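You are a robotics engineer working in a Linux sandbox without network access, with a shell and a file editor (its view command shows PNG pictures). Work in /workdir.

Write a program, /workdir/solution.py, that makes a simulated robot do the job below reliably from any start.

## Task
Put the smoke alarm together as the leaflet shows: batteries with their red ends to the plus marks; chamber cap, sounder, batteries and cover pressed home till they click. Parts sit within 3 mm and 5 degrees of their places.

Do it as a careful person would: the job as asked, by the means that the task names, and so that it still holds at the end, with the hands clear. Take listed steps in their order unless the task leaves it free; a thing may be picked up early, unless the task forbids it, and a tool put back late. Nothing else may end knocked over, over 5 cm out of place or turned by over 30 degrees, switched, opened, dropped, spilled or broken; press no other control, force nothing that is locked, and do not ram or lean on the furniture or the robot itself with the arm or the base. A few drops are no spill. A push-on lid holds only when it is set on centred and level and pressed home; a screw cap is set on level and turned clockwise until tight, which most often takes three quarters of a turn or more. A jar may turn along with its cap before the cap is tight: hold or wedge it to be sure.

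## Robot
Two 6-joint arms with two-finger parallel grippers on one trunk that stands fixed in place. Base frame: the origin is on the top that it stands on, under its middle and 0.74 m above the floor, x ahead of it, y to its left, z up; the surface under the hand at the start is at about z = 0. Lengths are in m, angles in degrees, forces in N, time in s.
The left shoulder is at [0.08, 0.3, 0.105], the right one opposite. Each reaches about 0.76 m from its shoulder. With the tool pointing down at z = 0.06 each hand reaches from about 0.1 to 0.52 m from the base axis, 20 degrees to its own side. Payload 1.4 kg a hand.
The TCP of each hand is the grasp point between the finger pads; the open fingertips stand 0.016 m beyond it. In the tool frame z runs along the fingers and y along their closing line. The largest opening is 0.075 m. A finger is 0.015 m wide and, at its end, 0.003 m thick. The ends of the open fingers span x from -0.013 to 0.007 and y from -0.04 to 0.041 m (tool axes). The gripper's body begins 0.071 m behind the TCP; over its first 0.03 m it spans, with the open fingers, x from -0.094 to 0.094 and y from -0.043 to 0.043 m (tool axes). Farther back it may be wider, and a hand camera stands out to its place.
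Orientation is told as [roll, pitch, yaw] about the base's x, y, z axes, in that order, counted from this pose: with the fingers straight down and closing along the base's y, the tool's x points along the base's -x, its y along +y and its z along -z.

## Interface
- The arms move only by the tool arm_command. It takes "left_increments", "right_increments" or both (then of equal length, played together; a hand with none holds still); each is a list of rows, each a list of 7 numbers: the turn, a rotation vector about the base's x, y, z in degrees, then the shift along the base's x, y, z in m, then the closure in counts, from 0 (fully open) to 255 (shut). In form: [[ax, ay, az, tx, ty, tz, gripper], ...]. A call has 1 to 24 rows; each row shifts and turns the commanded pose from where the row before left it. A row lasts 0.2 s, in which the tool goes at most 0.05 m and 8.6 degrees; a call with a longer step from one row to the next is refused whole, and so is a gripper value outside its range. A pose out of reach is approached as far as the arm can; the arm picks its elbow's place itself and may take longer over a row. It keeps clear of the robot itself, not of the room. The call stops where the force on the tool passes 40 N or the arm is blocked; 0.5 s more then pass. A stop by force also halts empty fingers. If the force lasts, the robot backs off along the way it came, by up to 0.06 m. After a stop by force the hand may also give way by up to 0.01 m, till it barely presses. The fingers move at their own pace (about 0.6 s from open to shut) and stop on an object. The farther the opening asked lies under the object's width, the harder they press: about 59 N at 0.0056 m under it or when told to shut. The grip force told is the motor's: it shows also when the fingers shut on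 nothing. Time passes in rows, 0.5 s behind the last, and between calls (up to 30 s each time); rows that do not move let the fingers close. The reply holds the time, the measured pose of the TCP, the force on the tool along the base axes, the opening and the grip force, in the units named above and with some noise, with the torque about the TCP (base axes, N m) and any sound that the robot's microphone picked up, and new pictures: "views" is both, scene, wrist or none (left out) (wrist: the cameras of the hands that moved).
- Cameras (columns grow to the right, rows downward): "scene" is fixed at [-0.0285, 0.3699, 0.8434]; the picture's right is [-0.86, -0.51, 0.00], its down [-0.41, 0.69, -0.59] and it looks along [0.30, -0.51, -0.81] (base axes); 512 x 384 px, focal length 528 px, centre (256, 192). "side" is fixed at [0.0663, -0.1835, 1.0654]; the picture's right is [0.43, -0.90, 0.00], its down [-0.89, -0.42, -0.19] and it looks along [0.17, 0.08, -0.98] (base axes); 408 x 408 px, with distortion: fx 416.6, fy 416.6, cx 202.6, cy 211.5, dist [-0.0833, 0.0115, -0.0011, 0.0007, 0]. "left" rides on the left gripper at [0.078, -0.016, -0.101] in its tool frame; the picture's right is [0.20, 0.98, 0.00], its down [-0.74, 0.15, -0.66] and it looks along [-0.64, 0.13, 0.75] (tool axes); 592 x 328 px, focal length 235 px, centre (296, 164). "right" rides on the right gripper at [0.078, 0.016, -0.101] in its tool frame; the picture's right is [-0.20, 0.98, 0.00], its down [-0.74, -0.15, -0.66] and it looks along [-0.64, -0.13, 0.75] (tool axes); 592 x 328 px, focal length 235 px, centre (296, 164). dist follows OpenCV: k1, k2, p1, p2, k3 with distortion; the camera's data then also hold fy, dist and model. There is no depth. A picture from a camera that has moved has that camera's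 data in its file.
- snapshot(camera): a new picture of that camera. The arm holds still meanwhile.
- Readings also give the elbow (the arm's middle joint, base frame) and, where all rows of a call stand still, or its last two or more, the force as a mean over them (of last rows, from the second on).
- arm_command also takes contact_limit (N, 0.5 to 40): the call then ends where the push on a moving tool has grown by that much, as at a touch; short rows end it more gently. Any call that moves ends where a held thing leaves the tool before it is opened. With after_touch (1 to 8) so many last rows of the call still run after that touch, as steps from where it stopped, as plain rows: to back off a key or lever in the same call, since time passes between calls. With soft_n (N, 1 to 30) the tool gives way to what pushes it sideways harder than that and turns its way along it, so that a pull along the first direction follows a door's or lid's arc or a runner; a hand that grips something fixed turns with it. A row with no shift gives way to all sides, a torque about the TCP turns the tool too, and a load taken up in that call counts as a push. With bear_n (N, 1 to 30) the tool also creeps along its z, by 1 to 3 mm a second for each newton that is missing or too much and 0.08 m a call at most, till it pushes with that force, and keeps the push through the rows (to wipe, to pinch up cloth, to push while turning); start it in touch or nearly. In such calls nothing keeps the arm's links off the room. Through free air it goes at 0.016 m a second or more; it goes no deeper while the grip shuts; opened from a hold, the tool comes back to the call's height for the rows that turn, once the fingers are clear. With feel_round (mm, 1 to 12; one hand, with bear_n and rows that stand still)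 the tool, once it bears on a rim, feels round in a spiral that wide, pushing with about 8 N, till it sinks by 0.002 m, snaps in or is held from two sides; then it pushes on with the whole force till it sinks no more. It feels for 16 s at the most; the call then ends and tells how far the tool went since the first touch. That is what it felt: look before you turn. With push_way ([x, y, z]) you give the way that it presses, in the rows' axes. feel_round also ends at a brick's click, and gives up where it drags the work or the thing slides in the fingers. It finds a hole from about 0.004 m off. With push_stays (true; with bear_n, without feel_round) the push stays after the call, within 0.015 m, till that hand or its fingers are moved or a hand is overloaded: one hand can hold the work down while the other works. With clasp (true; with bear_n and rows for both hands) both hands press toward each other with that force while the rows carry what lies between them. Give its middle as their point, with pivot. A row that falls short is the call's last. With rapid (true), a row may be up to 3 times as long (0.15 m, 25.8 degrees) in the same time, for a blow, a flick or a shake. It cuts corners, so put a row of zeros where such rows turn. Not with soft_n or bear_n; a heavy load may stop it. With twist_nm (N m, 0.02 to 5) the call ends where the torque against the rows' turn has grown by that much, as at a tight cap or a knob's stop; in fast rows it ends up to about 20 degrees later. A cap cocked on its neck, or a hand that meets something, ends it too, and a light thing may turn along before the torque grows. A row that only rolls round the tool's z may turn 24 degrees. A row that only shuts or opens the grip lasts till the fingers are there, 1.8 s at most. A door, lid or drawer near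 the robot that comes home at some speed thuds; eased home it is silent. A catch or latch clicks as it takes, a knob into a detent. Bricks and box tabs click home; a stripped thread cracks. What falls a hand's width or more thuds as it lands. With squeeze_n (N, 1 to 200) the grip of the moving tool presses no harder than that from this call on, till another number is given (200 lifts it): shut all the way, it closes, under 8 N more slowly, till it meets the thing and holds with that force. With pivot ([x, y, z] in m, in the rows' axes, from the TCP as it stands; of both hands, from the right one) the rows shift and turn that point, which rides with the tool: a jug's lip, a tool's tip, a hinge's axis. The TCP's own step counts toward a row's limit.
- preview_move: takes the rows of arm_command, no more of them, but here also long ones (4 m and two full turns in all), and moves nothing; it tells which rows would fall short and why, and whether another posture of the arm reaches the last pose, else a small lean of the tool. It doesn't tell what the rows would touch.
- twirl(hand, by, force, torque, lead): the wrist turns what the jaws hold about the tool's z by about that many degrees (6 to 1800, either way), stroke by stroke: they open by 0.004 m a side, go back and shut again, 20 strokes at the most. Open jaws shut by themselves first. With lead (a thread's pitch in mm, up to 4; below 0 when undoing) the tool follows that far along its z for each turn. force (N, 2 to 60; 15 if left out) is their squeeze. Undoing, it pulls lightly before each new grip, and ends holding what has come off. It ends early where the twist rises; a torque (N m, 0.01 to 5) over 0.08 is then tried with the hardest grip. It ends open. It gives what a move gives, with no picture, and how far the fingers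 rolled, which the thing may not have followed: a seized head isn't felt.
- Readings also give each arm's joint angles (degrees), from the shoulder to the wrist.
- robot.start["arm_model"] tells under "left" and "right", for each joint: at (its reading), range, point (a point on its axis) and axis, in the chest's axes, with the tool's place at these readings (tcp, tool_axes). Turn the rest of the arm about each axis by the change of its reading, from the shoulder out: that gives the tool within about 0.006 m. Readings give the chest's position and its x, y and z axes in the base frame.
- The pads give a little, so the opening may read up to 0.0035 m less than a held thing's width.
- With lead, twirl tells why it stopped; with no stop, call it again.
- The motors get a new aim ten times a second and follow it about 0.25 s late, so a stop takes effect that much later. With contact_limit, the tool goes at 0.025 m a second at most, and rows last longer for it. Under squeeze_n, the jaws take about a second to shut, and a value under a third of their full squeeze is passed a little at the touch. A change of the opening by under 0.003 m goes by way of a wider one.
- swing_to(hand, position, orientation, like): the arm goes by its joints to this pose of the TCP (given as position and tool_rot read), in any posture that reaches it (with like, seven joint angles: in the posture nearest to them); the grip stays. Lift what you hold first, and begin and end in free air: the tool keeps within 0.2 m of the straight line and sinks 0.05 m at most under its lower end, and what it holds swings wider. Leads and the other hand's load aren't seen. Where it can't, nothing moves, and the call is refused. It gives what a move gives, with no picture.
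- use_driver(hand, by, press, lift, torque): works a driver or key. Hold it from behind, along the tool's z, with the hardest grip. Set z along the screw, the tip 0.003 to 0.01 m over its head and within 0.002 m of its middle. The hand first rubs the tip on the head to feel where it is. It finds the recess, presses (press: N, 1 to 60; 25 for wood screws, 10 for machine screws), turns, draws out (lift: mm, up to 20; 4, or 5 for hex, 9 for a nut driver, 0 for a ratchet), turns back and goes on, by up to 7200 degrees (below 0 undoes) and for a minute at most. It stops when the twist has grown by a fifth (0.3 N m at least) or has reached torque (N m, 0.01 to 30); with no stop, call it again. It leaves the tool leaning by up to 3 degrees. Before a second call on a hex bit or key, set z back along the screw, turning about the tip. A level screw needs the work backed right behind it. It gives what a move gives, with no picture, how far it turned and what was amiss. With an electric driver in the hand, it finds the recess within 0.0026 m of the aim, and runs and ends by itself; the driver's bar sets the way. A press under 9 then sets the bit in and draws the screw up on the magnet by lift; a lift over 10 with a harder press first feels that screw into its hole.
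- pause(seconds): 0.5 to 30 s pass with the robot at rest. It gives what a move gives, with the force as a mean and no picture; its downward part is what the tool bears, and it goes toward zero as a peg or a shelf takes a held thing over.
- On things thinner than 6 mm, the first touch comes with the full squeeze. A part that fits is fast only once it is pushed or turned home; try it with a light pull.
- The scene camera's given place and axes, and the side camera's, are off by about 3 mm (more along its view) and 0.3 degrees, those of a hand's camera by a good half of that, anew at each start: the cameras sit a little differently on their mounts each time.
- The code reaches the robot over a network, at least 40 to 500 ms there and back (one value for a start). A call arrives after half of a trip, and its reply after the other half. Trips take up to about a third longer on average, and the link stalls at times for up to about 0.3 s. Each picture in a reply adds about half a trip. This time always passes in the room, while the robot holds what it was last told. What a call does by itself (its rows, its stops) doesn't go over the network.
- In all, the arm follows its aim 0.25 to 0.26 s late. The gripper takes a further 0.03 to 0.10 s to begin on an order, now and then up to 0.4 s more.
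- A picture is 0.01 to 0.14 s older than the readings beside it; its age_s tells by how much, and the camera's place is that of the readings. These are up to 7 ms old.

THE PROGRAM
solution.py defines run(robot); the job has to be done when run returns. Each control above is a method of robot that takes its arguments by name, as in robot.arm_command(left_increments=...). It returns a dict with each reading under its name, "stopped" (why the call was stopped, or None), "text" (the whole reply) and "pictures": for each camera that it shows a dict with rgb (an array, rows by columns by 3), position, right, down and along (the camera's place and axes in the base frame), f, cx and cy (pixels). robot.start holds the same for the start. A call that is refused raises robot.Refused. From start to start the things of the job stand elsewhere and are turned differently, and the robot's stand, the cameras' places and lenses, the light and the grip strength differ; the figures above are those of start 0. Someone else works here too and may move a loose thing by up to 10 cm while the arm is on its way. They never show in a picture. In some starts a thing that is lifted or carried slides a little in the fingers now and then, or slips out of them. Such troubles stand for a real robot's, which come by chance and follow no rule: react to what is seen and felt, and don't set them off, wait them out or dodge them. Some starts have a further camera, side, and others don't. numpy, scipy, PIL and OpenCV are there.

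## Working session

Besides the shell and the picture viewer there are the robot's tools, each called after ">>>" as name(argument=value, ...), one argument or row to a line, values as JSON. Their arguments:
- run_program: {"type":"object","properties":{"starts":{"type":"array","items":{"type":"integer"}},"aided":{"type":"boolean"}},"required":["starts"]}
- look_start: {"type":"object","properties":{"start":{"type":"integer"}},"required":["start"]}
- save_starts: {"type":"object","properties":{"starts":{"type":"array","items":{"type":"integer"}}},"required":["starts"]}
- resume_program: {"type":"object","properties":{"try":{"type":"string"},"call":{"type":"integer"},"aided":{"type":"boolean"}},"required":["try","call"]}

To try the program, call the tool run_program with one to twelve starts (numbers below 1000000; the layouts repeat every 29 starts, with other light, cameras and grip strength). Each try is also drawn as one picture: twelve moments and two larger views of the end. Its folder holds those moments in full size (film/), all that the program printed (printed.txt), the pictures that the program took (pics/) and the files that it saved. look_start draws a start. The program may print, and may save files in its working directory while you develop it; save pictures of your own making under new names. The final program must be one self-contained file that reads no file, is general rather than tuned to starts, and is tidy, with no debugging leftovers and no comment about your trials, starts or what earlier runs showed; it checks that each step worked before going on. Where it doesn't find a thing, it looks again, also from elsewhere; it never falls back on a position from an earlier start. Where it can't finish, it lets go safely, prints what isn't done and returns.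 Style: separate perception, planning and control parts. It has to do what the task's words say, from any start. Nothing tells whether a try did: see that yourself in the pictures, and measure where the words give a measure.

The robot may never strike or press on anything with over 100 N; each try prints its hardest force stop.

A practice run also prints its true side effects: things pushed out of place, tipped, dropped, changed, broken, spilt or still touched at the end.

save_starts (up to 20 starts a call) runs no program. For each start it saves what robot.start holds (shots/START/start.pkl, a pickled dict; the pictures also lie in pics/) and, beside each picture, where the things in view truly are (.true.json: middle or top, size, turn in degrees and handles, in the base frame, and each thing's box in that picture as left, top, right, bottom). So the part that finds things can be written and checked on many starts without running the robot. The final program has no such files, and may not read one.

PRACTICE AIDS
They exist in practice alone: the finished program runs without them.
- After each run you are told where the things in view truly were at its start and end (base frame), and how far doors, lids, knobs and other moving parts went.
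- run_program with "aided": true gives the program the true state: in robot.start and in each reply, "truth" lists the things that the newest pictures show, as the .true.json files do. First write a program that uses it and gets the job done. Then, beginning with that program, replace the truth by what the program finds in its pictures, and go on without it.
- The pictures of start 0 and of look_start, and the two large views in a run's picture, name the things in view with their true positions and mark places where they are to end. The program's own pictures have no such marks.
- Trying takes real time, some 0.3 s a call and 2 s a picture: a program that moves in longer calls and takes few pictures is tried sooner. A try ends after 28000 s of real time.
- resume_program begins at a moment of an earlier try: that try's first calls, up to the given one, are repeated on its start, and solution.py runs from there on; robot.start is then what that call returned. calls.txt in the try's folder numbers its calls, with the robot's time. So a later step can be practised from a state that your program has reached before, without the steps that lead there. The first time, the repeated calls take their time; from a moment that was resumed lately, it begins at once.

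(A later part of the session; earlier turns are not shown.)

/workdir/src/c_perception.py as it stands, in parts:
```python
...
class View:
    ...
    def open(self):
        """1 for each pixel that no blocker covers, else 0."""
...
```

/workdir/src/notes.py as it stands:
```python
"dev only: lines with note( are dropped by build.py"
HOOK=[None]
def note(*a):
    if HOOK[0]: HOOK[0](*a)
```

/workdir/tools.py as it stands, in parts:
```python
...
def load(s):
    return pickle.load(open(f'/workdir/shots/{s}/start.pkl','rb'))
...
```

```bash
cd /workdir; cat src/c_perception.py
```

```text
from b_things import *  # BUILD-DROP


# =============================================================================
# Perception
# =============================================================================

# Colours as log red/green, log blue/green and log brightness, taken relative to the
# table's: the middle and the spread of each.
COLOURS = {
    "table": ((0, 0, -0.1), (0.04, 0.04, 0.35)),
    "wood": ((0.11, -0.3, 0.15), (0.06, 0.12, 0.35)),
    "white": ((-0.16, 0.08, 0.72), (0.05, 0.05, 0.25)),
    "cream": ((-0.08, -0.14, 0.45), (0.045, 0.08, 0.4)),
    "dark": ((-0.16, 0.1, -0.65), (0.055, 0.055, 0.5)),
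    "green": ((-0.7, -0.28, -0.1), (0.25, 0.15, 0.4)),
    "blue": ((-0.5, 0.6, 0), (0.22, 0.2, 0.45)),
    "red": ((0.85, 0.02, -0.3), (0.35, 0.17, 0.55)),
}
PALETTE = list(COLOURS) + ["no table"]


class View:
    """A picture, the pose of its camera, and the solids known to stand in its way."""

    def __init__(self, picture, T=None, blockers=()):
        self.picture, self.rgb = picture, np.asarray(picture["rgb"], np.float32)
        self.focal = np.array([picture["f"], picture.get("fy", picture["f"])])
        self.centre = np.array([picture["cx"], picture["cy"]]) - 0.5
        self.distortion = picture.get("dist")
        if T is None:
            axes = np.c_[picture["right"], picture["down"], picture["along"]]
            T = pose(Rotation.from_matrix(axes).as_matrix(), 1000 * np.array(picture["position"]))
        self.T, self.blockers = T, list(blockers)

    @property
    def eye(self):
        return self.T[:3, 3]

    def project(self, points):
        local = apply(inv(self.T), points)
        flat = np.where(local[..., 2:] > 10, local[..., :2] / np.maximum(local[..., 2:], 10), 5.0)
        if self.distortion is not None:
            k1, k2, p1, p2, k3 = self.distortion
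            x, y, r2 = flat[..., :1], flat[..., 1:], np.minimum((flat ** 2).sum(-1, keepdims=True), 2)
            flat = (flat * (1 + r2 * (k1 + r2 * (k2 + r2 * k3)) + 2 * (p1 * y + p2 * x)) + r2 * (p2, p1))
        return flat * self.focal + self.centre

    def rays(self, pixels):
        flat = (np.asarray(pixels, float) - self.centre) / self.focal
        if self.distortion is not None:
            flat = cv2.undistortPoints(flat[:, None], np.eye(3), np.array(self.distortion, float))[:, 0]
        return np.c_[flat, np.ones(len(flat))] @ self.T[:3, :3].T

    def on_level(self, pixels, z=0.0):
        rays = self.rays(pixels)
        return self.eye + rays * ((z - self.eye[Z]) / np.minimum(rays[:, Z], -1e-3))[:, None]

    def inside(self, pixels, border=0):
        return ((pixels >= border) & (pixels < np.array(self.rgb.shape[1::-1]) - 1 - border)).all(-1)

    def sees(self, points, margin=1.5):
        return self.inside(self.project(points), 3) & ~hidden(self.eye, points, self.blockers, margin)

    def tints(self):
        r, g, b = np.log(self.rgb + 6).transpose(2, 0, 1)
        return np.dstack([r - g, b - g, (r + g + b) / 3])

    def table_tint(self):
        """The commonest brownish tint in the picture."""
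        tints = self.tints()[::3, ::3].reshape(-1, 3)
        brown = tints[(np.abs(tints[:, :2] - (0.2, -0.14)) < 0.2).all(1)
                      & (np.abs(tints[:, 0] - tints[:, 1] - 0.33) < 0.17)]
        if len(brown) < 50:
            return np.array([0.2, -0.14, 4.5])
        mode = np.median(brown, 0)
        for _ in range(6):
            weights = np.exp(-(((brown - mode) / (0.06, 0.06, 0.4)) ** 2).sum(1))
            mode = weights @ brown / weights.sum()
        return mode

    @cached_property
    def colours(self):
        """For each pixel, the chance of each colour of the palette."""
        tints = self.tints() - self.table_tint().astype(np.float32)
        odds = np.dstack([(1 + (((tints - middle) / spread) ** 2).sum(-1) / 4) ** -4
                          for middle, spread in np.array(list(COLOURS.values()), np.float32)])
        chances = odds / (odds.sum(-1, keepdims=True) + 1e-3)
        return np.dstack([chances, 1 - chances[..., 0] - chances[..., 1]])

    @cached_property
    def open(self):
        """1 for each pixel that no blocker covers, else 0."""
        mask = np.ones(self.rgb.shape[:2], np.uint8)
        for solid in self.blockers:
            if (apply(inv(self.T), solid.corners)[:, Z] > 10).all():
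                cv2.fillConvexPoly(mask, cv2.convexHull(self.project(solid.corners).astype(np.int32)), 0)
        return mask.astype(np.float32)


def patches(view, thing, T, count=260):
    """Points of the thing that show a known colour and points just outside its silhouette.

    Returns them in the thing's frame with a weight for each colour of the palette; the
    weighted chances of those colours add up to 1 where the thing shows perfectly.
    """
    back = inv(T)
    eye = apply(back, view.eye)
    corners = np.vstack([solid.corners for solid in thing.solids])
    rim = max(0.08 * np.ptp(corners, axis=0).max(), 5.0, 3 * norm(eye) / view.focal[0])
    pixels = view.project(apply(T, corners))
    pad = 1.2 * rim * view.focal[0] / norm(eye)
    low, high = pixels.min(0) - pad, pixels.max(0) + pad
    cells = np.arange(2 * count)[:, None] * (0.7549, 0.5698) % 1
    ends = eye + 4 * norm(eye) * view.rays(low + cells * (high - low)) @ back[:3, :3].T
    depths = np.array([solid.entry(eye, ends) for solid in thing.solids])
    fringe = np.min([solid.entry(eye, ends, rim) for solid in thing.solids], 0)
    depth, shown = depths.min(0), np.array([str(solid.colour) for solid in thing.solids])[depths.argmin(0)]
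    hit = np.isfinite(depth)
    around = ~hit & np.isfinite(fringe)
    level = (corners.mean(0) - eye) @ (ends - eye).T / ((ends - eye) ** 2).sum(1)
    points = eye + (ends - eye) * np.where(hit, depth, level)[:, None]
    weights = np.zeros((len(points), len(PALETTE)), np.float32)
    for colour in set(shown[hit]) & set(PALETTE):
        mine = hit & (shown == colour)
        weights[mine, PALETTE.index(colour)] = mine.sum() ** -0.5
    weights /= max(weights.sum(), 1e-6)
    weights[around] = -weights.sum(0) / max(around.sum(), 1)
    used = weights.any(1)
    return points[used], weights[used]


class Matcher:
    """Rates how well the colours of a view agree with a thing near a given pose."""

    def __init__(self, view, thing, T):
        self.view = view
        self.points, weights = patches(view, thing, T)
        used = np.flatnonzero(weights.any(0))
        self.weights = weights[:, used]
        self.shares = np.c_[np.maximum(weights, 0).sum(1), np.maximum(-weights, 0).sum(1)]
        self.chances = np.pad(view.colours[..., used] * view.open[..., None], ((1, 1), (1, 1), (0, 0)))
        self.open = np.pad(view.open, 1)
        self.visible = self.sample(T)[1][0]

    def sample(self, poses):
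        """For the inside and the fringe: the share with the thing's colours, and the share in sight."""
        pixels = self.view.project(apply(poses, self.points)) + 1.5
        column = np.clip(pixels[..., 0], 0, self.open.shape[1] - 1).astype(int)
        row = np.clip(pixels[..., 1], 0, self.open.shape[0] - 1).astype(int)
        agreement = np.einsum("...pc,pc->...p", self.chances[row, column], np.abs(self.weights))
        return agreement @ (self.shares > 0), self.open[row, column] @ self.shares

    def rating(self, poses):
        """The rating of each pose, and the share of the thing that is in sight there."""
        coloured, seen = self.sample(poses)
        return coloured / np.maximum(seen, 0.2) @ (1, -1), seen.min(-1)


def search(rate, T, spread, rounds=8, count=240, seed=0):
    """The best rated pose about T, by drawing ever closer round the best draws."""
    random = np.random.default_rng(seed)
    middle, scatter = np.zeros(6), np.diag(np.square(spread, dtype=float))
    for turn_number in range(rounds):
        steps = random.multivariate_normal(middle, scatter, count * (4 if turn_number == 0 else 1))
        merit = rate(nudged(T, steps)) - 0.004 * ((steps / np.maximum(spread, 1e-6)) ** 2).sum(1)
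        best = steps[np.argsort(-merit)[:count // 10]]
        middle, scatter = best.mean(0), 0.25 * scatter + np.cov(best.T)
    T = nudged(T, middle)
    return T, float(rate(T))


def find_edges(view, outline, reach):
    """For samples of edges in the view's frame: the normals and the pixels where the edges are."""
    pixels = view.project(outline[:, :3])
    along = view.project(outline[:, :3] + 0.1 * outline[:, 3:6]) - pixels
    along /= norm(along, axis=1, keepdims=True) + 1e-9
    normals = along[:, ::-1] * (-1, 1)
    across = view.project(outline[:, :3] + 0.1 * outline[:, 6:9]) - pixels
    normals *= np.where((across * normals).sum(1) < 0, -1, 1)[:, None]
    half = max(3, int(reach))
    offsets = np.arange(-4 * reach - half - 1, 4 * reach + half + 1.01) / 4
    profile = 0
    for aside in (-1, 0, 1):
        grid = ((pixels + aside * along)[:, None] + offsets[:, None] * normals[:, None]).astype(np.float32)
        profile = profile + cv2.remap(view.rgb, grid, None, cv2.INTER_CUBIC, borderMode=cv2.BORDER_REPLICATE) / 3
    rise, offsets, change = profile[:, 2 * half:] - profile[:, :-2 * half], offsets[half:-half], outline[:, 9:]
    strength = np.where(change.any(1)[:, None], np.einsum("nsc,nc->ns", rise, change), norm(rise, axis=2) / 1.7)
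    peak = (strength * np.exp(-0.5 * (offsets / reach) ** 2))[:, 1:-1].argmax(1) + 1
    before, top, after = (strength[np.arange(len(peak)), peak + k] for k in (-1, 0, 1))
    offset = offsets[peak] + 0.25 * np.clip((before - after) / (2 * (before - 2 * top + after) - 1e-6), -1, 1)
    found = (top > 4) & (np.abs(offset) < reach - 0.3)
    return found, normals, pixels + offset[:, None] * normals


def visible_outline(view, thing, T):
    eye = apply(inv(T), view.eye)
    outline = thing.outline(eye)
    return outline[~hidden(eye, outline[:, :3], thing.solids, -0.6) & view.sees(apply(T, outline[:, :3]))]


def fit(views, thing, guess, spread, reaches=(6, 4, 2.5, 2), start=None):
    """The pose that lays the thing's outline on the edges in the views, and the share that it meets."""
    T, share = guess if start is None else start, 0.0
    stiffness = np.diag(np.square(1.0 / np.asarray(spread)))
    probes = np.vstack([np.zeros(6), 0.01 * np.eye(6)])
    for reach in reaches:
        matches, total = [], 0
        for view in views:
            outline = visible_outline(view, thing, T)
            if len(outline):
                found, normals, pixels = find_edges(view, moved(outline, T), reach)
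                matches.append((view, outline[found, :3], normals[found], pixels[found]))
                total += len(outline)
        if total < 12:
            return T, 0.0
        for _ in range(5):
            misses = np.hstack([((view.project(apply(nudged(T, probes), points)) - pixels) * normals).sum(-1)
                                for view, points, normals, pixels in matches])
            slopes = (misses[1:] - misses[0]) / 0.01
            weighted = slopes / (1 + (5 * misses[0] / reach) ** 2) / (0.3 * reach) ** 2
            T = nudged(T, -np.linalg.solve(weighted @ slopes.T + stiffness,
                                           weighted @ misses[0] + stiffness @ gap(guess, T)))
        share = (np.abs(misses[0]) < 0.7).sum() / total
    return T, share


def sight(view, thing, T, doubt):
    """The camera's pose as told by a fixed thing at T in its picture, or None."""
    spread = np.array([1, 1, 1, 0.4, 0.4, 0.4]) * doubt
    seen, share = fit([view], thing, T, spread, (8, 5, 3, 2, 2))
    for seed in range(3):
        if share < 0.75:
            start, _ = search(joint_rating([view], thing, T), T, doubt * np.array([1, 1, 0.6, 0.15, 0.15, 0.2]), seed=seed)
            seen, share = max((seen, share), fit([view], thing, T, spread, (14, 10, 7, 5, 3, 2, 2), start),
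                              key=lambda result: result[1])
    return T @ inv(seen) @ view.T if share > 0.65 else None


def joint_rating(views, thing, T):
    """A rating of poses near T over all views, each counting as far as it shows the thing."""
    matchers = [Matcher(view, thing, T) for view in views]

    def rate(poses):
        ratings, shares = np.moveaxis([matcher.rating(poses) for matcher in matchers], 1, 0)
        return (ratings * shares).sum(0) / np.maximum(shares.sum(0), 0.7)

    return rate


def sweep(views, thing, frame, xs, ys, yaws):
    """The best pose of a large thing standing anywhere on a grid in the frame, and its rating."""
    x, y, yaw = (axis.ravel() for axis in np.meshgrid(xs, ys, yaws))
    poses = frame @ standing(x, y, yaw)
    rate = joint_rating(views, thing, frame @ standing(np.mean(xs), np.mean(ys)))
    T = poses[np.argmax(np.concatenate([rate(batch) for batch in np.array_split(poses, len(poses) // 1000 + 1)]))]
    T, rating = search(joint_rating(views, thing, T), T, (15, 15, 0, 0, 0, 6), 6, 100)
    return fit(views, thing, T, (8, 8, 0.01, 0.01, 0.01, 3), (5, 3, 2))[0], rating


def find_base(views):
    T, rating = sweep(views, BASE, np.eye(4), np.arange(120, 521, 20), np.arange(-440, 441, 20), np.arange(-75, 91, 15))
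    return T if rating > 0.35 else None


def find_leaflet(views, base):
    T, rating = sweep(views, LEAFLET, base, np.arange(220, 341, 15), np.arange(-240, 241, 20), np.arange(-20, 21, 5))
    return T, rating


def locate(view, part, T, doubt):
    """The pose of a part that stands near T, and the share of its outline that the view bears out."""
    start = T
    if doubt > 2:
        start, _ = search(joint_rating([view], part, T), T, doubt * np.array([1, 1, 0.2, 0, 0, 0 if part.round else 0.5]))
    spread = (doubt + 2, doubt + 2, min(doubt, 4) + 1, 0.2, 0.2, 0.01 if part.round else doubt)
    return fit([view], part, T, spread, start=start)


def locate_held(view, part, T):
    """The same for a part in the fingers, with the view and the poses in the tool's frame."""
    return fit([view], part, T, (1.5, 1.5, 0.5, 0.3, 1, 0.01 if part.round else 1.5))
```

```bash
cd /workdir; cat src/d_planning.py
```

```text
from c_perception import *  # BUILD-DROP


# =============================================================================
# Planning
# =============================================================================

CRUISE = 58.0
PITCHES = (0, 10, 20)


class Item:
    """A part or an obstacle, with its pose if that is known."""

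    def __init__(self, thing, T=None):
        self.thing, self.T, self.fitted = thing, T, False


class Bench:
    """What is known of the room."""

    def __init__(self):
        self.base, self.leaflet, self.items, self.arms = None, None, [], []

    def fitted(self):
        return [item for item in self.items if item.fitted]

    def assembly(self):
        """The base with all that has been fitted to it, as one thing."""
        members = [(BASE, np.eye(4))] + [(item.thing, inv(self.base) @ item.T) for item in self.fitted()]
        return Thing("alarm", [solid for thing, T in members for solid in placed(thing.solids, T)],
                     lambda eye: np.vstack([moved(thing.outline(apply(inv(T), eye)), T)
                                            for thing, T in members if thing in (BASE, CIRCUIT)]))

    def seat(self, host, place):
        return next((item.T for item in self.fitted() if item.thing is host), self.base) @ shift(*place)

    def easel(self):
        """The leaflet's easel, or all the room that it may take up while it has not been seen."""
        return ANY_EASEL.at(self.base) if self.leaflet is None else LEAFLET.solids[0].at(self.leaflet)

    def solids(self, without=None):
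        """The base and all items."""
        return placed(BASE.solids, self.base) + [solid for item in self.items if item is not without and item.T is not None
                                                 for solid in placed(item.thing.solids, item.T)]

    def clearance(self, arm, joints, opening=None, load=None, without=None):
        """The gap between an arm and everything else, for each row of joint angles."""
        centres, radii, links = arm.balls(joints, opening, load)
        gaps = centres[..., Z] - radii + np.where(radii < 12, 10, 0)
        for solid, margin in zip(placed(WALLS, self.base) + [self.easel()], (0, np.where(links < 2, -20, 0), 10)):
            gaps = np.minimum(gaps, solid.clearance(centres) - radii - margin)
        gaps, hand = gaps.min(-1), links >= 2
        low, high = centres[..., hand, :].reshape(-1, 3).min(0) - 90, centres[..., hand, :].reshape(-1, 3).max(0) + 90
        for solid, margin in [(solid, 12) for solid in ROBOT_FEET] + [(solid, 0) for solid in self.solids(without)]:
            if (solid.corners.max(0) > low).all() and (solid.corners.min(0) < high).all():
                gaps = np.minimum(gaps, (solid.clearance(centres[..., hand, :]) - radii[hand]).min(-1) - margin)
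        big = radii > 9
        own = norm(centres[..., big & (links == 4), None, :] - centres[..., None, links == 0, :], axis=-1)
        gaps = np.minimum(gaps, (own - radii[big & (links == 4), None] - radii[links == 0]).min((-1, -2)) + 12)
        for other in self.arms:
            if other is not arm:
                theirs, sizes, _ = other.balls(other.joints)
                apart = norm(centres[..., big, None, :] - theirs[sizes > 9], axis=-1) - radii[big, None] - sizes[sizes > 9]
                gaps = np.minimum(gaps, apart.min((-1, -2)) - 20)
        return gaps


def load_balls(part, T):
    """Balls that cover the underside of a part at T."""
    corners = np.vstack([solid.corners for solid in part.solids])
    grid = np.mgrid[-72:73:18, -72:73:18].reshape(2, -1).T
    inner = np.c_[grid, np.ones(len(grid))]
    inner = inner[np.min([solid.clearance(inner) for solid in part.solids], 0) < 0]
    rim = corners[corners[:, Z] < 2]
    return np.vstack([np.c_[apply(T, inner + (0, 0, 9.5)), np.full(len(inner), 10.5)], np.c_[apply(T, rim), np.zeros(len(rim))]])


def between(start, end, step=2.5):
    count = int(np.abs((end - start) * (1, 1, 1, 0.7, 0.7, 0.35)).max() / step) + 1
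    return start + (end - start) * np.linspace(0, 1, count + 1)[:, None]


def leaning(arm, tools, most=30):
    """Joint angles for tool poses, each leaning outward as little as brings it within reach."""
    tools = np.asarray(tools)
    across = turn(Z, heading(apply(tools, -np.array(TCP_OFFSET)) - shoulder(arm.side)))[..., :3, Y]
    joints = arm.solve(tools)
    for lean in range(3, most + 1, 3):
        short = joint_room(joints) <= 4
        if short.any():
            joints = np.where(short[..., None], arm.solve(nudged(tools, np.concatenate([0 * across, -lean * across], -1))), joints)
    return joints


def underside(arm, joints):
    """The height of the lowest point of the hand and its load."""
    centres, radii, links = arm.balls(joints)
    return (centres[..., Z] - radii)[..., links >= 2].min(-1)


def withdrawn(arm, joints, radius, height):
    """The joint angles with the hand drawn in to the radius and its underside up to the height, or None."""
    T = arm.tool_at(joints)
    way = (apply(T, -np.array(TCP_OFFSET)) - shoulder(arm.side)) * (1, 1, 0)
    T = shift(*way * min(0, radius / norm(way) - 1)) @ T
    for _ in range(2):
        T = shift(z=max(0, height - underside(arm, joints))) @ T
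        joints = leaning(arm, T)
        if joint_room(joints) < 1:
            return None
    return joints


def plan_route(bench, arm, goal, margin=12):
    """Joint waypoints from where the arm is to the goal, over anything loose and as direct as is safe."""
    ends = np.array([arm.joints, goal])
    gaps, heights, places = bench.clearance(arm, ends), underside(arm, ends), arm.tool_at(ends)[:, :2, 3]
    known = {}

    def free(a, b):
        key = (a.tobytes(), b.tobytes())
        if key not in known:
            path = between(a, b)
            away = np.abs(path[:, None] - ends).max(-1)
            aside = norm(arm.tool_at(path)[:, None, :2, 3] - places, axis=-1)
            known[key] = ((underside(arm, path) >= np.minimum(CRUISE, (heights - 12 + aside).min(-1))).all()
                          and (bench.clearance(arm, path) >= np.minimum(margin, (gaps - 3 + 0.2 * away).min(-1))).all())
        return known[key]

    def way_out(joints, radius, height):
        via = withdrawn(arm, joints, radius, height)
        for corner in (joints, withdrawn(arm, joints, 999, height), withdrawn(arm, joints, radius, 0)):
            if via is not None and corner is not None and free(joints, corner) and free(corner, via):
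                return [corner, via]

    options = [(radius, height) for radius in (999, 380, 320, 260, 210, 170) for height in (0, 66, 80, 100, 125, 155)]
    for radius, height in sorted(options, key=lambda option: option[1] + max(0, 400 - option[0]) / 3):
        out, back = way_out(ends[0], radius, height), way_out(goal, radius, height)
        if out and back:
            a, b = out[-1], back[-1]
            for corner in (a, np.r_[a[0], b[1:]], np.r_[b[0], a[1:]]):
                if free(a, corner) and free(corner, b):
                    return out + [corner] + back[::-1] + [goal]
    vias = np.random.default_rng(0).uniform((-40, -45, 60, 0, 90, -100), (110, 30, 150, 40, 90, 100), (400, 6))
    vias[:, 3] += 180 - vias[:, 1] - vias[:, 2] - 10
    vias = vias[joint_room(vias) > 3]
    vias = vias[bench.clearance(arm, vias) > margin]
    firsts, lasts = ([via for via in vias[np.argsort(norm(vias - end, axis=1))[:60]] if free(end, via)][:12] for end in ends)
    for a, b in sorted(((a, b) for a in firsts for b in lasts), key=lambda pair: norm(pair[0] - pair[1])):
        if free(a, b):
            return [a, b, goal]
    raise Setback("no free way for the %s arm" % arm.name)


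def tool_down(yaw, pitch=0):
    """The tool's orientation; a positive pitch swings the fingers away from the camera."""
    return turn(Z, yaw) @ turn(Y, -np.asarray(pitch)) @ DOWN


def viewpoints(bench, arm, target, distances, margin):
    """Reachable joint angles from which the wrist camera sees the target clear of the fingers."""
    bearing = heading(target - shoulder(arm.side))
    grid = np.meshgrid(np.arange(-100, 101, 25), (-10, 0, 15, 30, 45), distances, (-25, 0, 25))
    spin, pitch, distance, aside = (axis.ravel() for axis in grid)
    R = turn(Z, bearing) @ turn(Y, -pitch) @ tool_down(spin)
    sight = (arm.mount @ turn(Y, aside) @ turn(X, 14))[:, :3, Z]
    tools = pose(R[:, :3, :3], target) @ pose(position=-arm.mount[:3, 3] - distance[:, None] * sight)
    joints = arm.solve(tools)
    joints = joints[joint_room(joints) > 5]
    joints = joints[underside(arm, joints) > CRUISE]
    return joints[bench.clearance(arm, joints) > margin] if len(joints) else joints


def grips(part, pitch):
    """Poses of the tool in the frame of a part that it holds."""
    return shift(*part.grip) @ tool_down(part.yaws, pitch) @ shift(-3, 0, -FINGERTIP)


def ease(bench, arm, item, tools, opening):
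    """How easily each tool pose is reached from above; -inf where it is out of the question."""
    joints = np.array([arm.solve(tools), leaning(arm, shift(z=15) @ tools, 6), leaning(arm, shift(z=CRUISE) @ tools)])
    room = joint_room(joints).min(0)
    merit, near_enough = np.full(len(tools), -np.inf), room > 4
    if near_enough.any():
        joints = joints[:, near_enough]
        gaps = bench.clearance(arm, joints, opening, np.zeros((0, 4)), item).min(0)
        merit[near_enough] = np.where(gaps > 1.5, np.minimum(gaps, 7) + np.minimum(joint_room(joints[0]), 12) / 3
                                      - 0.015 * np.abs(joints[0, :, 5]), -np.inf)
    return merit


def pick_ease(bench, arm, item, T, pitch):
    """For each grip, how easily the part is taken up or set down at T, and with which opening."""
    openings = np.minimum(item.thing.width + np.array([24, 16, 10]), OPENING)
    merits = np.array([ease(bench, arm, item, T @ grips(item.thing, pitch), opening) for opening in openings]) - [[0], [2], [5]]
    return merits.max(0), openings[merits.argmax(0)]


class Transfer:
    """A way for an arm to take an item from where it lies to a goal."""

    def __init__(self, arm, item, grip, opening, goal, merit):
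        self.arm, self.item, self.grip, self.opening, self.goal, self.merit = arm, item, grip, opening, goal, merit


def plan_transfer(bench, arm, item, start, goal):
    """The best transfer of an item from start to goal, or None. A round part may turn on the way."""
    part, plans = item.thing, []
    for pitch in PITCHES:
        take, openings = pick_ease(bench, arm, item, start, pitch)
        if take.max() > -np.inf:
            put = ease(bench, arm, item, goal @ grips(part, pitch), part.width + 7)
            merits = take[:, None] + put + np.where(np.eye(len(put), dtype=bool) | part.round, -0.3 * pitch, -np.inf)
            i, j = np.unravel_index(merits.argmax(), merits.shape)
            plans.append(Transfer(arm, item, grips(part, pitch)[i], openings[i],
                                  goal @ turn(Z, part.yaws[j] - part.yaws[i]), merits[i, j]))
    return max((plan for plan in plans if plan.merit > -np.inf), key=lambda plan: plan.merit, default=None)


def free_spots(bench, arm, item):
    """Places on the table near the base with room for an item, those best in the arm's reach first."""
    x, y = (axis.ravel() for axis in np.meshgrid(np.arange(-280, 141, 35), np.arange(-420, 421, 35)))
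    spots = apply(bench.base, np.c_[x, y, np.full(len(x), 3)])
    room = np.min([solid.clearance(spots) for solid in bench.solids(item) + ROBOT_FEET + [bench.easel()]], 0) - item.thing.radius
    cost = (np.abs(norm((spots - shoulder(arm.side))[:, :2], axis=1) - 320) + 0.4 * norm(spots - item.T[:3, 3], axis=1)
            - 2 * np.minimum(room, 40))
    return [spot[:2] for spot, free in zip(spots[np.argsort(cost)], room[np.argsort(cost)]) if free > 15]


def plan_relay(bench, arm, item, seat):
    """A transfer by either arm to a place from which the given arm can take the item to its seat."""
    carriers = [other for other in sorted(bench.arms, key=lambda other: other is not arm)
                if max(pick_ease(bench, other, item, item.T, pitch)[0].max() for pitch in PITCHES) > -np.inf]
    for spot in free_spots(bench, arm, item)[:25] if carriers else []:
        plans = []
        for yaw in [0] if item.thing.round else range(0, 360, 45):
            T = standing(*spot, yaw)
            second = plan_transfer(bench, arm, item, T, seat)
            firsts = [plan_transfer(bench, carrier, item, item.T, T) for carrier in carriers] if second else []
            plans += [(first.merit + second.merit + 4 * (first.arm is arm), first) for first in firsts if first]
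        if plans:
            return max(plans, key=lambda plan: plan[0])[1]
    raise Setback("the %s is out of reach" % item.thing.name)
```

```bash
cd /workdir; cat src/e_control.py
```

```text
from d_planning import *  # BUILD-DROP


# =============================================================================
# Control
# =============================================================================

# How far each joint stops short of its aim, moving down and moving up.
LEADS = np.array([(-0.15, -0.62, -0.36, -0.33, -0.33, -0.36), (0.15, 0.48, 0.36, 0.33, 0.33, 0.3)])
# The joints' stiffness, in N mm for each degree.
STIFFNESS = np.radians([80, 80, 80, 10, 10, 10]) * 1000
NO_LOAD = np.zeros((0, 4))


class Arm:
    """One arm: its calibration, and moves that make up for its joints' friction and softness."""

    def __init__(self, robot, name):
        self.robot, self.name, self.side = robot, name, SIDES[name]
        self.errors, self.stand, self.mount = np.zeros(11), np.eye(4), nominal_mount(self.side)
        self.sightings, self.sounds = [], []
        self.closure = 0
        self.hold(None, None)
        self.read(robot.start)
        self.aim, self.strain = self.joints, np.zeros(6)

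    def read(self, reply):
        rotation = Rotation.from_euler("xyz", reply[self.name + "_tool_rot"], degrees=True).as_matrix()
        self.joints = inverse(self.side, pose(rotation, 1000 * np.array(reply[self.name + "_position"])) @ DOWN)
        self.opening = 1000 * reply[self.name + "_opening"]
        self.pictures = reply.get("pictures")
        self.force = np.array(reply[self.name + "_wrist_force"])
        self.sounds += [text for text in reply["text"].splitlines() if "click" in text]

    @property
    def offsets(self):
        return self.errors[:6]

    def tool_at(self, joints):
        return self.stand @ forward(self.side, joints + self.offsets)

    @property
    def tool(self):
        return self.tool_at(self.joints)

    def solve(self, tool):
        return inverse(self.side, inv(self.stand) @ tool) - self.offsets

    def balls(self, joints, opening=None, load=None):
        centres, radii, links = body_balls(self.side, joints + self.offsets, self.opening if opening is None else opening,
                                           self.load if load is None else load)
        return apply(self.stand, centres), radii, links

    def send(self, aims, **options):
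        """Plays a row for each aim. Returns False if the arm was stopped on the way."""
        aims = np.clip(aims, JOINT_LOW + 0.2, JOINT_HIGH - 0.2)
        for first in range(0, len(aims), 24):
            batch = aims[first:first + 24]
            tools = forward(self.side, np.vstack([self.aim, batch]))
            steps = gap(tools[:-1], tools[1:])
            rows = [[*map(float, step[3:]), *map(float, step[:3] / 1000), self.closure] for step in steps]
            reply = self.robot.arm_command(**{self.name + "_increments": rows}, **options)
            self.read(reply)
            if reply["stopped"] or any("out of reach" in key for key in reply):
                self.aim, self.strain = self.joints, np.zeros(6)
                return False
            self.aim = batch[-1]
        return True

    def spaced(self, waypoints, stride):
        """Aims along the waypoints, at most a stride apart at the tool and closer at both ends."""
        path = np.vstack([between(a, b, 0.5) for a, b in zip([self.aim] + waypoints, waypoints)])
        tools = forward(self.side, path)
        steps = gap(tools[:-1], tools[1:])
        cost = np.maximum(norm(steps[:, :3], axis=1) / stride, norm(steps[:, 3:], axis=1) / 7.5)
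        rows = np.r_[0, np.cumsum(cost)]
        marks = np.linspace(0, rows[-1], int(rows[-1]) + 2)[1:]
        if len(marks) > 2:
            marks = np.sort(np.r_[marks, marks[0] / 3, marks[-1] - marks[0] / 3])
        return np.transpose([np.interp(marks, rows, joint) for joint in path.T])

    def follow(self, waypoints):
        last = next((a for a in waypoints[-2::-1] if np.abs(a - waypoints[-1]).max() > 0.1), self.joints)
        self.strain = np.zeros(6)
        goal = waypoints[-1] + np.where(waypoints[-1] > last, LEADS[1], LEADS[0])
        if not self.send(self.spaced(waypoints[:-1] + [goal], 35)):
            raise Setback("the %s arm was stopped on its way" % self.name)

    def shortfall(self, tool):
        """The joint motion that takes the tool to a pose, leaving alone what is near enough."""
        way = self.solve(tool) - self.joints
        if not np.isfinite(way).all():
            raise Setback("out of the %s arm's reach" % self.name)
        way[3:] *= np.abs(way[3:]) > 0.3
        slopes = jacobian(self.side, self.joints + self.offsets)[:3, :3]
        way[:3] += np.linalg.solve(slopes, gap(self.tool_at(self.joints + way), tool)[:3])
        way[:3] *= np.abs(way[:3]) * norm(slopes, axis=0) > 0.25
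        return way

    def step(self, tool, force=0, stride=10, **options):
        """One straight move toward a pose, pressing down with the force if the hand is held up.

        Each joint is aimed past its goal by what it lags and by what the force bends it.
        """
        way, here = self.shortfall(tool), self.tool
        lag = np.clip(self.aim - self.strain - self.joints, 2 * LEADS[0] - 0.3, 2 * LEADS[1] + 0.3) * (not force)
        line_step = gap(here, self.tool_at(self.joints + way))
        count = int(max(norm(line_step[:3]) / stride, norm(line_step[3:]) / 5)) + 1
        stations = self.solve(nudged(here, line_step * np.linspace(0, 1, count + 1)[:, None]))
        if not np.isfinite(stations).all():
            raise Setback("out of the %s arm's reach" % self.name)
        ways = np.where(way != 0, np.diff(stations, axis=0), 0)
        self.strain = -force * np.degrees(jacobian(self.side, self.joints + self.offsets)[Z]) / STIFFNESS
        aims = self.strain + stations[1:] + np.where(
            ways > 0, np.maximum(LEADS[1], lag), np.where(ways < 0, np.minimum(LEADS[0], lag), lag))
        if not self.send(np.vstack([self.spaced([aims[0]], 8), aims[1:], aims[-1]]), **options):
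            raise Setback("the %s hand met something" % self.name)

    def settle(self, tool, tolerance=0.5, tries=6):
        for _ in range(tries):
            miss = gap(self.tool, tool)
            if max(norm(miss[:2]), abs(miss[2]) / 2, norm(miss[3:]) / 1.5) < tolerance:
                break
            self.step(tool)

    def grip(self, opening, **options):
        closure = int(np.clip(255 * (1 - opening / OPENING), 0, 255))
        if closure != self.closure:
            self.closure = closure
            self.send([self.aim] * 3, **options)

    def hold(self, part, T):
        """Notes that the hand holds a part, at T in the tool's frame."""
        self.part, self.held, self.load = part, T, load_balls(part, T) if part else NO_LOAD

    def look(self):
        self.send([self.aim], views="wrist")
        return View(self.pictures[self.name], self.tool @ self.mount, placed(hand_solids(self.opening), self.tool))

    def anchor(self, camera):
        """Shifts the arm's model so that the camera is where it has been seen to be."""
        self.stand = camera @ inv(self.tool @ self.mount) @ self.stand

    def calibrate_mount(self, views):
        """Finds the camera's place on the hand from pictures of the open fingers."""
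        views = [View(view.picture, self.mount) for view in views]
        fingers, share = fit(views, OPEN_FINGERS, np.eye(4), (2, 2, 2, 0.1, 0.1, 0.1), (9, 6, 4, 2.5, 2))
        if share > 0.5:
            self.mount = inv(fingers) @ self.mount

    def calibrate_joints(self, base):
        """Fits joint offsets, and a shift and tilt of the whole arm, to all sightings of the base."""
        joints, seen = (np.array(column) for column in zip(*self.sightings))
        spreads = np.outer(norm(seen[:, :3, 3], axis=1) / 200, (0.6, 0.6, 0.6, 0.2, 0.2, 0.2))
        foot = shift(*shoulder(self.side))

        def misses(errors):
            self.errors, self.stand = errors, nudged(foot, np.r_[errors[6:], 0]) @ inv(foot)
            return np.r_[(gap(self.tool_at(joints) @ self.mount @ seen, base) / spreads).ravel(),
                         errors / (2, 2, 2, 4, 4, 4, 10, 10, 10, 0.8, 0.8)]

        misses(least_squares(misses, self.errors, loss="soft_l1").x)
```

```bash
cd /workdir; cat src/f_job.py; cat devrun.py; cat solution.py
```

```text
from e_control import *  # BUILD-DROP
from notes import note  # BUILD-DROP


# =============================================================================
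# The job
# =============================================================================

class Job:
    def __init__(self, robot):
        self.robot, self.bench = robot, Bench()
        self.bench.arms = [Arm(robot, name) for name in SIDES]
        self.main = self.working = None

    def travel(self, arm, goal):
        arm.follow(plan_route(self.bench, arm, goal, 12 if arm.sightings else 20))

    def draw_in(self, arm):
        """Pulls a hand straight back toward its shoulder, through room that the arm already takes up."""
        reach = turn(Z, arm.side * arm.joints[0]) @ shift(150, 0, 150) @ tool_down(0, 0)
        arm.follow([np.r_[arm.solve(shift(*shoulder(arm.side)[:2]) @ reach)[:5], arm.joints[5]]])

    def fixed_views(self):
        blockers = ROBOT_FEET + [solid.at(arm.stand) for arm in self.bench.arms
                                 for solid in arm_solids(arm.side, arm.joints + arm.offsets, arm.opening)]
        return [View(self.robot.snapshot(camera=name)["pictures"][name], blockers=blockers)
                for name in self.robot.start["pictures"] if name not in SIDES]

    def park(self, arm):
        """Folds an arm up where it is in the least way."""
        bearing, radius = (axis.ravel() for axis in np.meshgrid(np.arange(-45, 46, 15), (170, 200, 230)))
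        tools = shift(*shoulder(arm.side)[:2]) @ turn(Z, arm.side * bearing) @ shift(radius - 44, 0, 130) @ DOWN
        joints = arm.solve(tools)
        merit = np.minimum(self.bench.clearance(arm, joints), 30) - 0.1 * np.abs(bearing + 15) - 0.02 * radius
        self.travel(arm, joints[np.argmax(np.where(joint_room(joints) > 3, merit, -999))])

    def sight_base(self, arm, view, doubt):
        camera = sight(view, self.bench.assembly(), self.bench.base, doubt)
        if camera is not None:
            arm.sightings.append((arm.joints, inv(camera) @ self.bench.base))
        return camera

    def calibrate(self, arm):
        """Looks at the base from several sides to learn where the hand and its camera truly are."""
        target = apply(self.bench.base, (0, 0, FLOOR))
        views, visited = [], []
        while len(arm.sightings) < 4:
            options = viewpoints(self.bench, arm, target, (190, 230, 280, 350, 450), 15 if arm.sightings else 30)
            if len(views) > 8 or not len(options):
                raise Setback("the %s camera cannot make out the base" % arm.name)
            cameras = arm.tool_at(options) @ arm.mount
            merit = -0.25 * np.abs(norm(cameras[:, :3, 3] - target, axis=1) - (190 if arm.sightings else 250))
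            merit -= 0.5 * np.abs(apply(inv(cameras), target)[:, X])
            if visited:
                merit += norm((options[:, None] - visited) * (1, 1, 1, 1, 1, 0.5), axis=-1).min(1)
            else:
                merit -= 0.3 * np.abs(options[:, 5])
            visited.append(options[np.argmax(merit)])
            self.travel(arm, visited[-1])
            views.append(arm.look())
            if self.sight_base(arm, views[-1], 8 if arm.sightings else 25) is not None:
                arm.calibrate_joints(self.bench.base)
        arm.calibrate_mount(views)
        arm.calibrate_joints(self.bench.base)

    def hands_over(self, arm):
        """Makes room for an arm by parking the other."""
        if arm is not self.working:
            if self.working is not None:
                self.park(self.working)
            self.working = arm
        if not arm.sightings:
            self.calibrate(arm)

    def close_look(self, arm, item, doubt):
        """Corrects the pose of a loose part from the wrist camera."""
        view = arm.look()
        view.blockers += self.bench.solids(item)
        T, share = locate(view, item.thing, item.T, doubt)
        note("look", item, view, T, share)
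        if share < 0.45:
            item.T = None
            raise Setback("the %s is not where it was" % item.thing.name)
        item.T = T

    def pick(self, plan):
        arm, item, part = plan.arm, plan.item, plan.item.thing
        self.hands_over(arm)
        arm.grip(plan.opening)
        self.travel(arm, leaning(arm, shift(z=CRUISE + 4 - part.grip[Z]) @ item.T @ plan.grip))
        self.close_look(arm, item, 12)
        arm.step(arm.tool_at(leaning(arm, shift(z=part.height + 6 - part.grip[Z]) @ item.T @ plan.grip)))
        self.close_look(arm, item, 3)
        arm.step(shift(z=2) @ item.T @ plan.grip)
        self.close_look(arm, item, 1.5)
        arm.settle(item.T @ plan.grip, 0.7)
        arm.grip(0)
        if abs(arm.opening + 1.6 - part.width) > 2.5:
            raise Setback("the hand missed the %s" % part.name)
        arm.hold(part, inv(arm.tool) @ item.T)
        item.T = None
        arm.step(arm.tool_at(leaning(arm, shift(z=18) @ arm.tool)))
        self.check_hold(arm, arm.look(), 1)

    def check_hold(self, arm, view, trust):
        """Measures how the part sits in the fingers."""
        T, share = locate_held(View(view.picture, arm.mount, hand_solids(arm.opening)), arm.part, arm.held)
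        note("hold", arm, view, T, share)
        if trust:
            arm.hold(arm.part, T)

    def release(self, arm, item):
        item.T = arm.tool @ arm.held
        arm.grip(min(item.thing.width + 7, OPENING))
        arm.hold(None, None)
        arm.step(arm.tool_at(leaning(arm, shift(z=item.thing.height + 8 - item.thing.grip[Z]) @ arm.tool)))

    def set_down(self, plan):
        arm, item = plan.arm, plan.item
        self.travel(arm, leaning(arm, shift(z=20) @ plan.goal @ inv(arm.held)))
        self.lower(arm, plan.goal, 8, -10)
        self.release(arm, item)

    def height(self, arm, goal):
        return (inv(goal) @ arm.tool @ arm.held)[Z, 3]

    def lower(self, arm, goal, first, last):
        """Lowers the held part toward a goal from the first height on, until it rests on something."""
        arm.step(shift(z=first) @ goal @ inv(arm.held))
        stalls = 0
        while stalls < 2 and self.height(arm, goal) > last:
            before = self.height(arm, goal)
            arm.step(shift(z=before - 2.5) @ goal @ inv(arm.held), force=2 * stalls)
            stalls = stalls + 1 if before - self.height(arm, goal) < 0.7 else 0
            note("lower", arm, goal)

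    def take_bearings(self, arm):
        """Ties the arm's model to the base as the camera sees it, and looks where the circuit board lies."""
        view = arm.look()
        if arm.part:
            view.blockers += placed(arm.part.solids, arm.tool @ arm.held)
        camera = sight(view, self.bench.assembly(), self.bench.base, 3)
        note("bearings", arm, view, camera)
        if camera is not None:
            arm.anchor(camera)
            view = View(view.picture, camera, placed(view.blockers, camera @ inv(view.T)))
        return view

    def insert(self, plan):
        arm, item, part, seat = plan.arm, plan.item, plan.item.thing, plan.goal
        hovers = leaning(arm, shift(z=np.arange(part.lead_in + 12, 95, 4)) @ seat @ inv(arm.held))
        self.travel(arm, hovers[np.argmax(self.bench.clearance(arm, hovers) > 7)])
        self.check_hold(arm, self.take_bearings(arm), 0)
        arm.step(shift(z=part.lead_in + 4) @ seat @ inv(arm.held))
        self.check_hold(arm, self.take_bearings(arm), 0)
        arm.settle(shift(z=part.lead_in + 2) @ seat @ inv(arm.held), 0.4)
        self.lower(arm, seat, part.lead_in, -6)
        self.check_hold(arm, self.take_bearings(arm), 0)
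        clicks = len(arm.sounds)
        for force in range(4, part.force + 1, 4):
            arm.step(shift(z=self.height(arm, seat) - 1) @ seat @ inv(arm.held), force=force)
            note("press %d" % force, arm, seat)
            if len(arm.sounds) > clicks:
                break
        arm.step(arm.tool, force=1)
        self.check_hold(arm, self.take_bearings(arm), 0)
        note("seated", arm, seat)
        self.release(arm, item)
        item.T, item.fitted = seat, True
        view = self.take_bearings(arm)
        view.blockers += self.bench.solids(item) if part is not CIRCUIT else []
        T, share = fit([view], part, seat, (2, 2, 2, 1, 1, 1))
        note("look", item, view, T, share)
        if part is CIRCUIT:
            item.T = T

    def install(self, part, host, place):
        arm, seat = self.main, self.bench.seat(host, place)
        item = min((item for item in self.bench.items if item.thing is part and not item.fitted),
                   key=lambda item: norm(item.T[:3, 3] - seat[:3, 3]))
        plan = plan_transfer(self.bench, arm, item, item.T, seat)
        if plan is None:
            relay = plan_relay(self.bench, arm, item, seat)
            self.pick(relay)
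            self.set_down(relay)
            self.hands_over(arm)
            plan = plan_transfer(self.bench, arm, item, item.T, seat)
        self.pick(plan)
        self.insert(plan)
"dev: logging proxy + truth helpers"
import sys;sys.path.insert(0,'/workdir/src');sys.path.insert(0,'/workdir')
from dv import *
from f_job import *
LOG=[]
TXT=open('dev.txt','w')
def say(*a): print(*a,file=TXT,flush=True)
class Proxy:
    def __init__(s,r): s.r=r;s.start=r.start;s.Refused=r.Refused;s.last=r.start;s.n=0;s.truth=r.start.get('truth')
    def __getattr__(s,name):
        def f(**k):
            d=getattr(s.r,name)(**k);s.last=d;s.n+=1
            if d.get('truth'): s.truth=d['truth']
            ex=[l for l in d['text'].split('\n') if not l.startswith(('left_','right_','chest','t:','stops so far')) and 'joints allow' not in l]
            if ex or d['stopped']: say('   !',s.n,name,d['stopped'],ex)
            return d
        return f
def from_truth(job,tr,start=None):
    b=job.bench
    for t in tr:
        if t['name']=='leaflet': b.leaflet=standing(1000*t['centre'][0],1000*t['centre'][1],t['yaw']+90)
        if t['name']=='battery rest': b.items.append(Item(BATTERY_REST,tpose(t)))
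        if t['name'] in NAMES: b.items.append(Item(NAMES[t['name']],tpose(t)))
def dump(): pickle.dump(LOG,open('log.pkl','wb'))
import notes
def hook(R,job):
    def tr(th,T):
        c=[t for t in (R.truth or []) if NAMES.get(t['name']) is th]
        if not c: return ''
        t=min(c,key=lambda t:norm(1000*np.array(t['centre'])-T[:3,3]));return 'true %s yaw %s tilt %s'%(apply(inv(job.bench.base),1000*np.array(t['centre'])).round(1),t['yaw'],t['tilt'])
    def keep(tag,name,v,T,**k): LOG.append(dict(tag=tag,name=name,pic=v.picture,C=v.T,blockers=[(s.corners.astype(np.float32),s.planes.astype(np.float32)) for s in v.blockers],T=T,n=R.n,base=job.bench.base,fitted=[(i.thing.name,i.T) for i in job.bench.fitted()],**k))
    def f(tag,*a):
        if tag=='look':
            it,v,T,sh=a;say(R.n,'look',it.thing.name,gap(it.T,T),'%.2f'%sh,tr(it.thing,T) if it.fitted else '');keep(tag,it.thing.name,v,T,guess=it.T)
        elif tag=='hold':
            arm,v,T,sh=a;say(R.n,' hold',gap(arm.held,T),'%.2f'%sh,'at',T[:3,3],'open %.1f'%arm.opening);keep(tag,arm.part.name,v,T,guess=arm.held,mount=arm.mount,opening=arm.opening)
        elif tag=='bearings':
            arm,v,C=a;say(R.n,' bearings',None if C is None else gap(arm.tool,C@inv(arm.mount)));keep(tag,arm.part and arm.part.name,v,C)
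        elif len(a)==2 and isinstance(a[0],Arm):
            arm,goal=a;say(R.n,'  ',tag,gap(np.eye(4),inv(job.bench.base)@arm.tool@arm.held@inv(goal)@job.bench.base@shift(*(inv(job.bench.base)@goal)[:3,3])@inv(shift(*(inv(job.bench.base)@goal)[:3,3])))[3:],(inv(job.bench.base)@arm.tool@arm.held-inv(job.bench.base)@goal)[:3,3],'F',arm.force)
        else: say(R.n,tag,*a)
    notes.HOOK[0]=f
import sys; sys.path.insert(0,'/workdir')
from devrun import *
import traceback
def run(robot):
    R=Proxy(robot);job=Job(R);from_truth(job,robot.start['truth']);b=job.bench;hook(R,job)
    try:
        for a in b.arms: job.draw_in(a)
        V=job.fixed_views();b.base=find_base(V)
        a=job.main=min(b.arms,key=lambda a:norm(shoulder(a.side)-b.base[:3,3]))
        job.hands_over(a);say(a.name,'cal',a.errors,gap(nominal_mount(a.side),a.mount),R.n)
        for st in STEPS:
            say('=====',st[0].name);job.install(*st)
    except Exception: say(traceback.format_exc())
    finally: dump()
```

```bash
cd /workdir; cat dv.py tools.py; ls runs/014_start10 runs/014_start10/film; python3 -c "
import pickle
L=pickle.load(open('runs/014_start10/log.pkl','rb'))
for i,l in enumerate(L): print(i,l['n'],l['tag'],l['name'],end=' | ')
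"
```

```text
"dev helpers"
import sys;sys.path.insert(0,'/workdir/src');sys.path.insert(0,'/workdir')
import pickle,json,time,glob
from c_perception import *
from tools import *
np.set_printoptions(precision=2,suppress=True,linewidth=200)
def readq(d,h):
    T=pose(Rotation.from_euler('xyz',d[h+'_tool_rot'],degrees=True).as_matrix()@DOWN[:3,:3],1000*np.array(d[h+'_position']))
    return inverse(SIDES[h],T)
def overlay(view,items,s=3,box=None,pad=20,gamma=.75):
    im=cv2.resize((255*(view.rgb/255)**gamma).astype(np.uint8),None,fx=s,fy=s,interpolation=cv2.INTER_CUBIC);U=[]
    for th,T in items:
        o=visible_outline(view,th,T)
        if not len(o): continue
        uv=view.project(apply(T,o[:,:3]));U.append(uv)
        f,n,px=find_edges(view,moved(o,T),2);ok=f&(np.abs(((px-uv)*n).sum(1))<.7)
        for p,k in zip((uv+.5)*s-.5,ok): cv2.circle(im,(int(p[0]*16),int(p[1]*16)),16,(0,255,255) if k else (255,0,255),-1,cv2.LINE_AA,4)
    if box=='auto' and U:
        u=U[0];box=np.r_[np.maximum(u.min(0)-pad,0),u.max(0)+pad].astype(int)
    if box is not None and not isinstance(box,str): im=im[box[1]*s:box[3]*s,box[0]*s:box[2]*s]
    return im
NAMES={'circuit board':CIRCUIT,'insect screen':SCREEN,'chamber cap':CAP,'sounder':SOUNDER,'red test plunger':PLUNGER,'blue battery':BATTERY,'alarm cover':COVER}
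def tpose(t):
    c=1000*np.array(t['centre']);return standing(c[0],c[1],t['yaw']+90,max(0,c[2]-500*t['size'][2]) if c[2]-500*t['size'][2]>2 else 0)
def tboard(tr):
    r=[t for t in tr if t['name']=='battery rest'][0]
    return standing(1000*r['centre'][0],1000*r['centre'][1],r['yaw']+90)@shift(56,185)
def bundle(groups,make,par,free,reaches=(4,3,2,2,2,2),sig=3.):
    """groups: list of dict(views,T,T0,spread,[arg]); make(par,arg)->Thing"""
    par=dict(par);p0=dict(par);probes=np.vstack([np.zeros(6),0.01*np.eye(6)])
    for reach in reaches:
        H=np.eye(len(free))/sig**2;g=np.array([par[k]-p0[k] for k in free])/sig**2;R=[]
        ths={}
        def mk(k,arg):
            if (k,arg) not in ths:
                p=dict(par)
                if k: p[k]+=.01
                ths[k,arg]=make(p,arg)
            return ths[k,arg]
        for G in groups:
            th=mk(None,G.get('arg'));G['T'],G['share']=fit(G['views'],th,G['T0'],G['spread'],(reach,),G['T']);T=G['T']
            A=[];B=[];r=[]
            for v in G['views']:
                eye=apply(inv(T),v.eye);o=th.outline(eye);vis=~hidden(eye,o[:,:3],th.solids,-.6)&v.sees(apply(T,o[:,:3]))
                if not vis.any(): continue
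                f,n,px=find_edges(v,moved(o,T),reach);f&=vis
                res=lambda TT,oo:((v.project(apply(TT,oo[f,:3]))-px[f])*n[f]).sum(-1)
                m=res(nudged(T,probes),o);r.append(m[0]);B.append((m[1:]-m[0])/.01)
                a=[]
                for k in free:
                    oo=mk(k,G.get('arg')).outline(eye);a.append((res(T,oo)-m[0])/.01 if len(oo)==len(o) else 0*m[0])
                A.append(np.array(a))
            if not r: continue
            A,B,r=np.hstack(A),np.hstack(B),np.hstack(r);w=1/(1+(5*r/reach)**2)/(.3*reach)**2;R.append(r)
            S=np.diag(1/np.square(G['spread']));K=inv((B*w)@B.T+S);AB=(A*w)@B.T
            H+=(A*w)@A.T-AB@K@AB.T;g+=(A*w)@r-AB@K@((B*w)@r+S@gap(G['T0'],T))
        d=-np.linalg.solve(H,g)
        for k,x in zip(free,d): par[k]+=x
        print(reach,'med',np.median(np.abs(np.hstack(R))).round(3),'share',np.mean([G['share'] for G in groups]).round(2))
    print(', '.join(f'{k}={par[k]:.2f}({s:.2f})' for k,s in zip(free,np.sqrt(np.diag(inv(H))))))
    return par
import pickle, json, numpy as np, cv2
def load(s):
    return pickle.load(open(f'/workdir/shots/{s}/start.pkl','rb'))
def truth(s):
    import glob
    out={}
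    for f in sorted(glob.glob(f'/workdir/shots/{s}/pics/*.true.json')):
        for t in json.load(open(f))['things']:
            out[(t['name'],tuple(t['centre']))]=t
    return list(out.values())
def save(name,rgb,scale=1):
    if scale!=1: rgb=cv2.resize(rgb,None,fx=scale,fy=scale,interpolation=cv2.INTER_CUBIC)
    cv2.imwrite('/workdir/tmp/'+name,cv2.cvtColor(rgb,cv2.COLOR_RGB2BGR))
def montage(ims,cols):
    h=max(i.shape[0] for i in ims); w=max(i.shape[1] for i in ims)
    rows=(len(ims)+cols-1)//cols
    M=np.zeros((rows*h,cols*w,3),np.uint8)
    for k,i in enumerate(ims):
        r,c=divmod(k,cols); M[r*h:r*h+i.shape[0],c*w:c*w+i.shape[1]]=i
    return M
runs/014_start10:
calls.txt
dev.txt
film
film.png
log.pkl
pics
printed.txt
solution.py

runs/014_start10/film:
00_0s.png
01_15s.png
02_45s.png
03_63s.png
04_79s.png
05_100s.png
06_125s.png
07_148s.png
08_177s.png
09_207s.png
10_260s.png
11_294s.png
0 17 look circuit board | 1 19 look circuit board | 2 21 look circuit board | 3 24 hold circuit board | 4 26 bearings circuit board | 5 26 hold circuit board | 6 28 bearings circuit board | 7 28 hold circuit board | 8 41 bearings circuit board | 9 41 hold circuit board | 10 44 bearings circuit board | 11 44 hold circuit board | 12 47 bearings None | 13 47 look circuit board | 14 50 look insect screen | 15 52 look insect screen | 16 54 look insect screen | 17 63 hold insect screen | 18 65 bearings insect screen | 19 65 hold insect screen | 20 67 bearings insect screen | 21 67 hold insect screen | 22 79 bearings insect screen | 23 79 hold insect screen | 24 82 bearings insect screen | 25 82 hold insect screen | 26 85 bearings None | 27 85 look insect screen | 28 88 look chamber cap | 29 90 look chamber cap | 30 92 look chamber cap | 31 100 hold chamber cap | 32 102 bearings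 chamber cap | 33 102 hold chamber cap | 34 104 bearings chamber cap | 35 104 hold chamber cap | 36 114 bearings chamber cap | 37 114 hold chamber cap | 38 122 bearings chamber cap | 39 122 hold chamber cap | 40 125 bearings None | 41 125 look chamber cap | 42 128 look sounder | 43 130 look sounder | 44 132 look sounder | 45 141 hold sounder | 46 143 bearings sounder | 47 143 hold sounder | 48 145 bearings sounder | 49 145 hold sounder | 50 157 bearings sounder | 51 157 hold sounder | 52 165 bearings sounder | 53 165 hold sounder | 54 168 bearings None | 55 168 look sounder | 56 171 look plunger | 57 173 look plunger | 58 175 look plunger | 59 183 hold plunger | 60 185 bearings plunger | 61 185 hold plunger | 62 187 bearings plunger | 63 187 hold plunger | 64 195 bearings plunger | 65 195 hold plunger | 66 198 bearings plunger | 67 198 hold plunger | 68 201 bearings None | 69 201 look plunger | 
```

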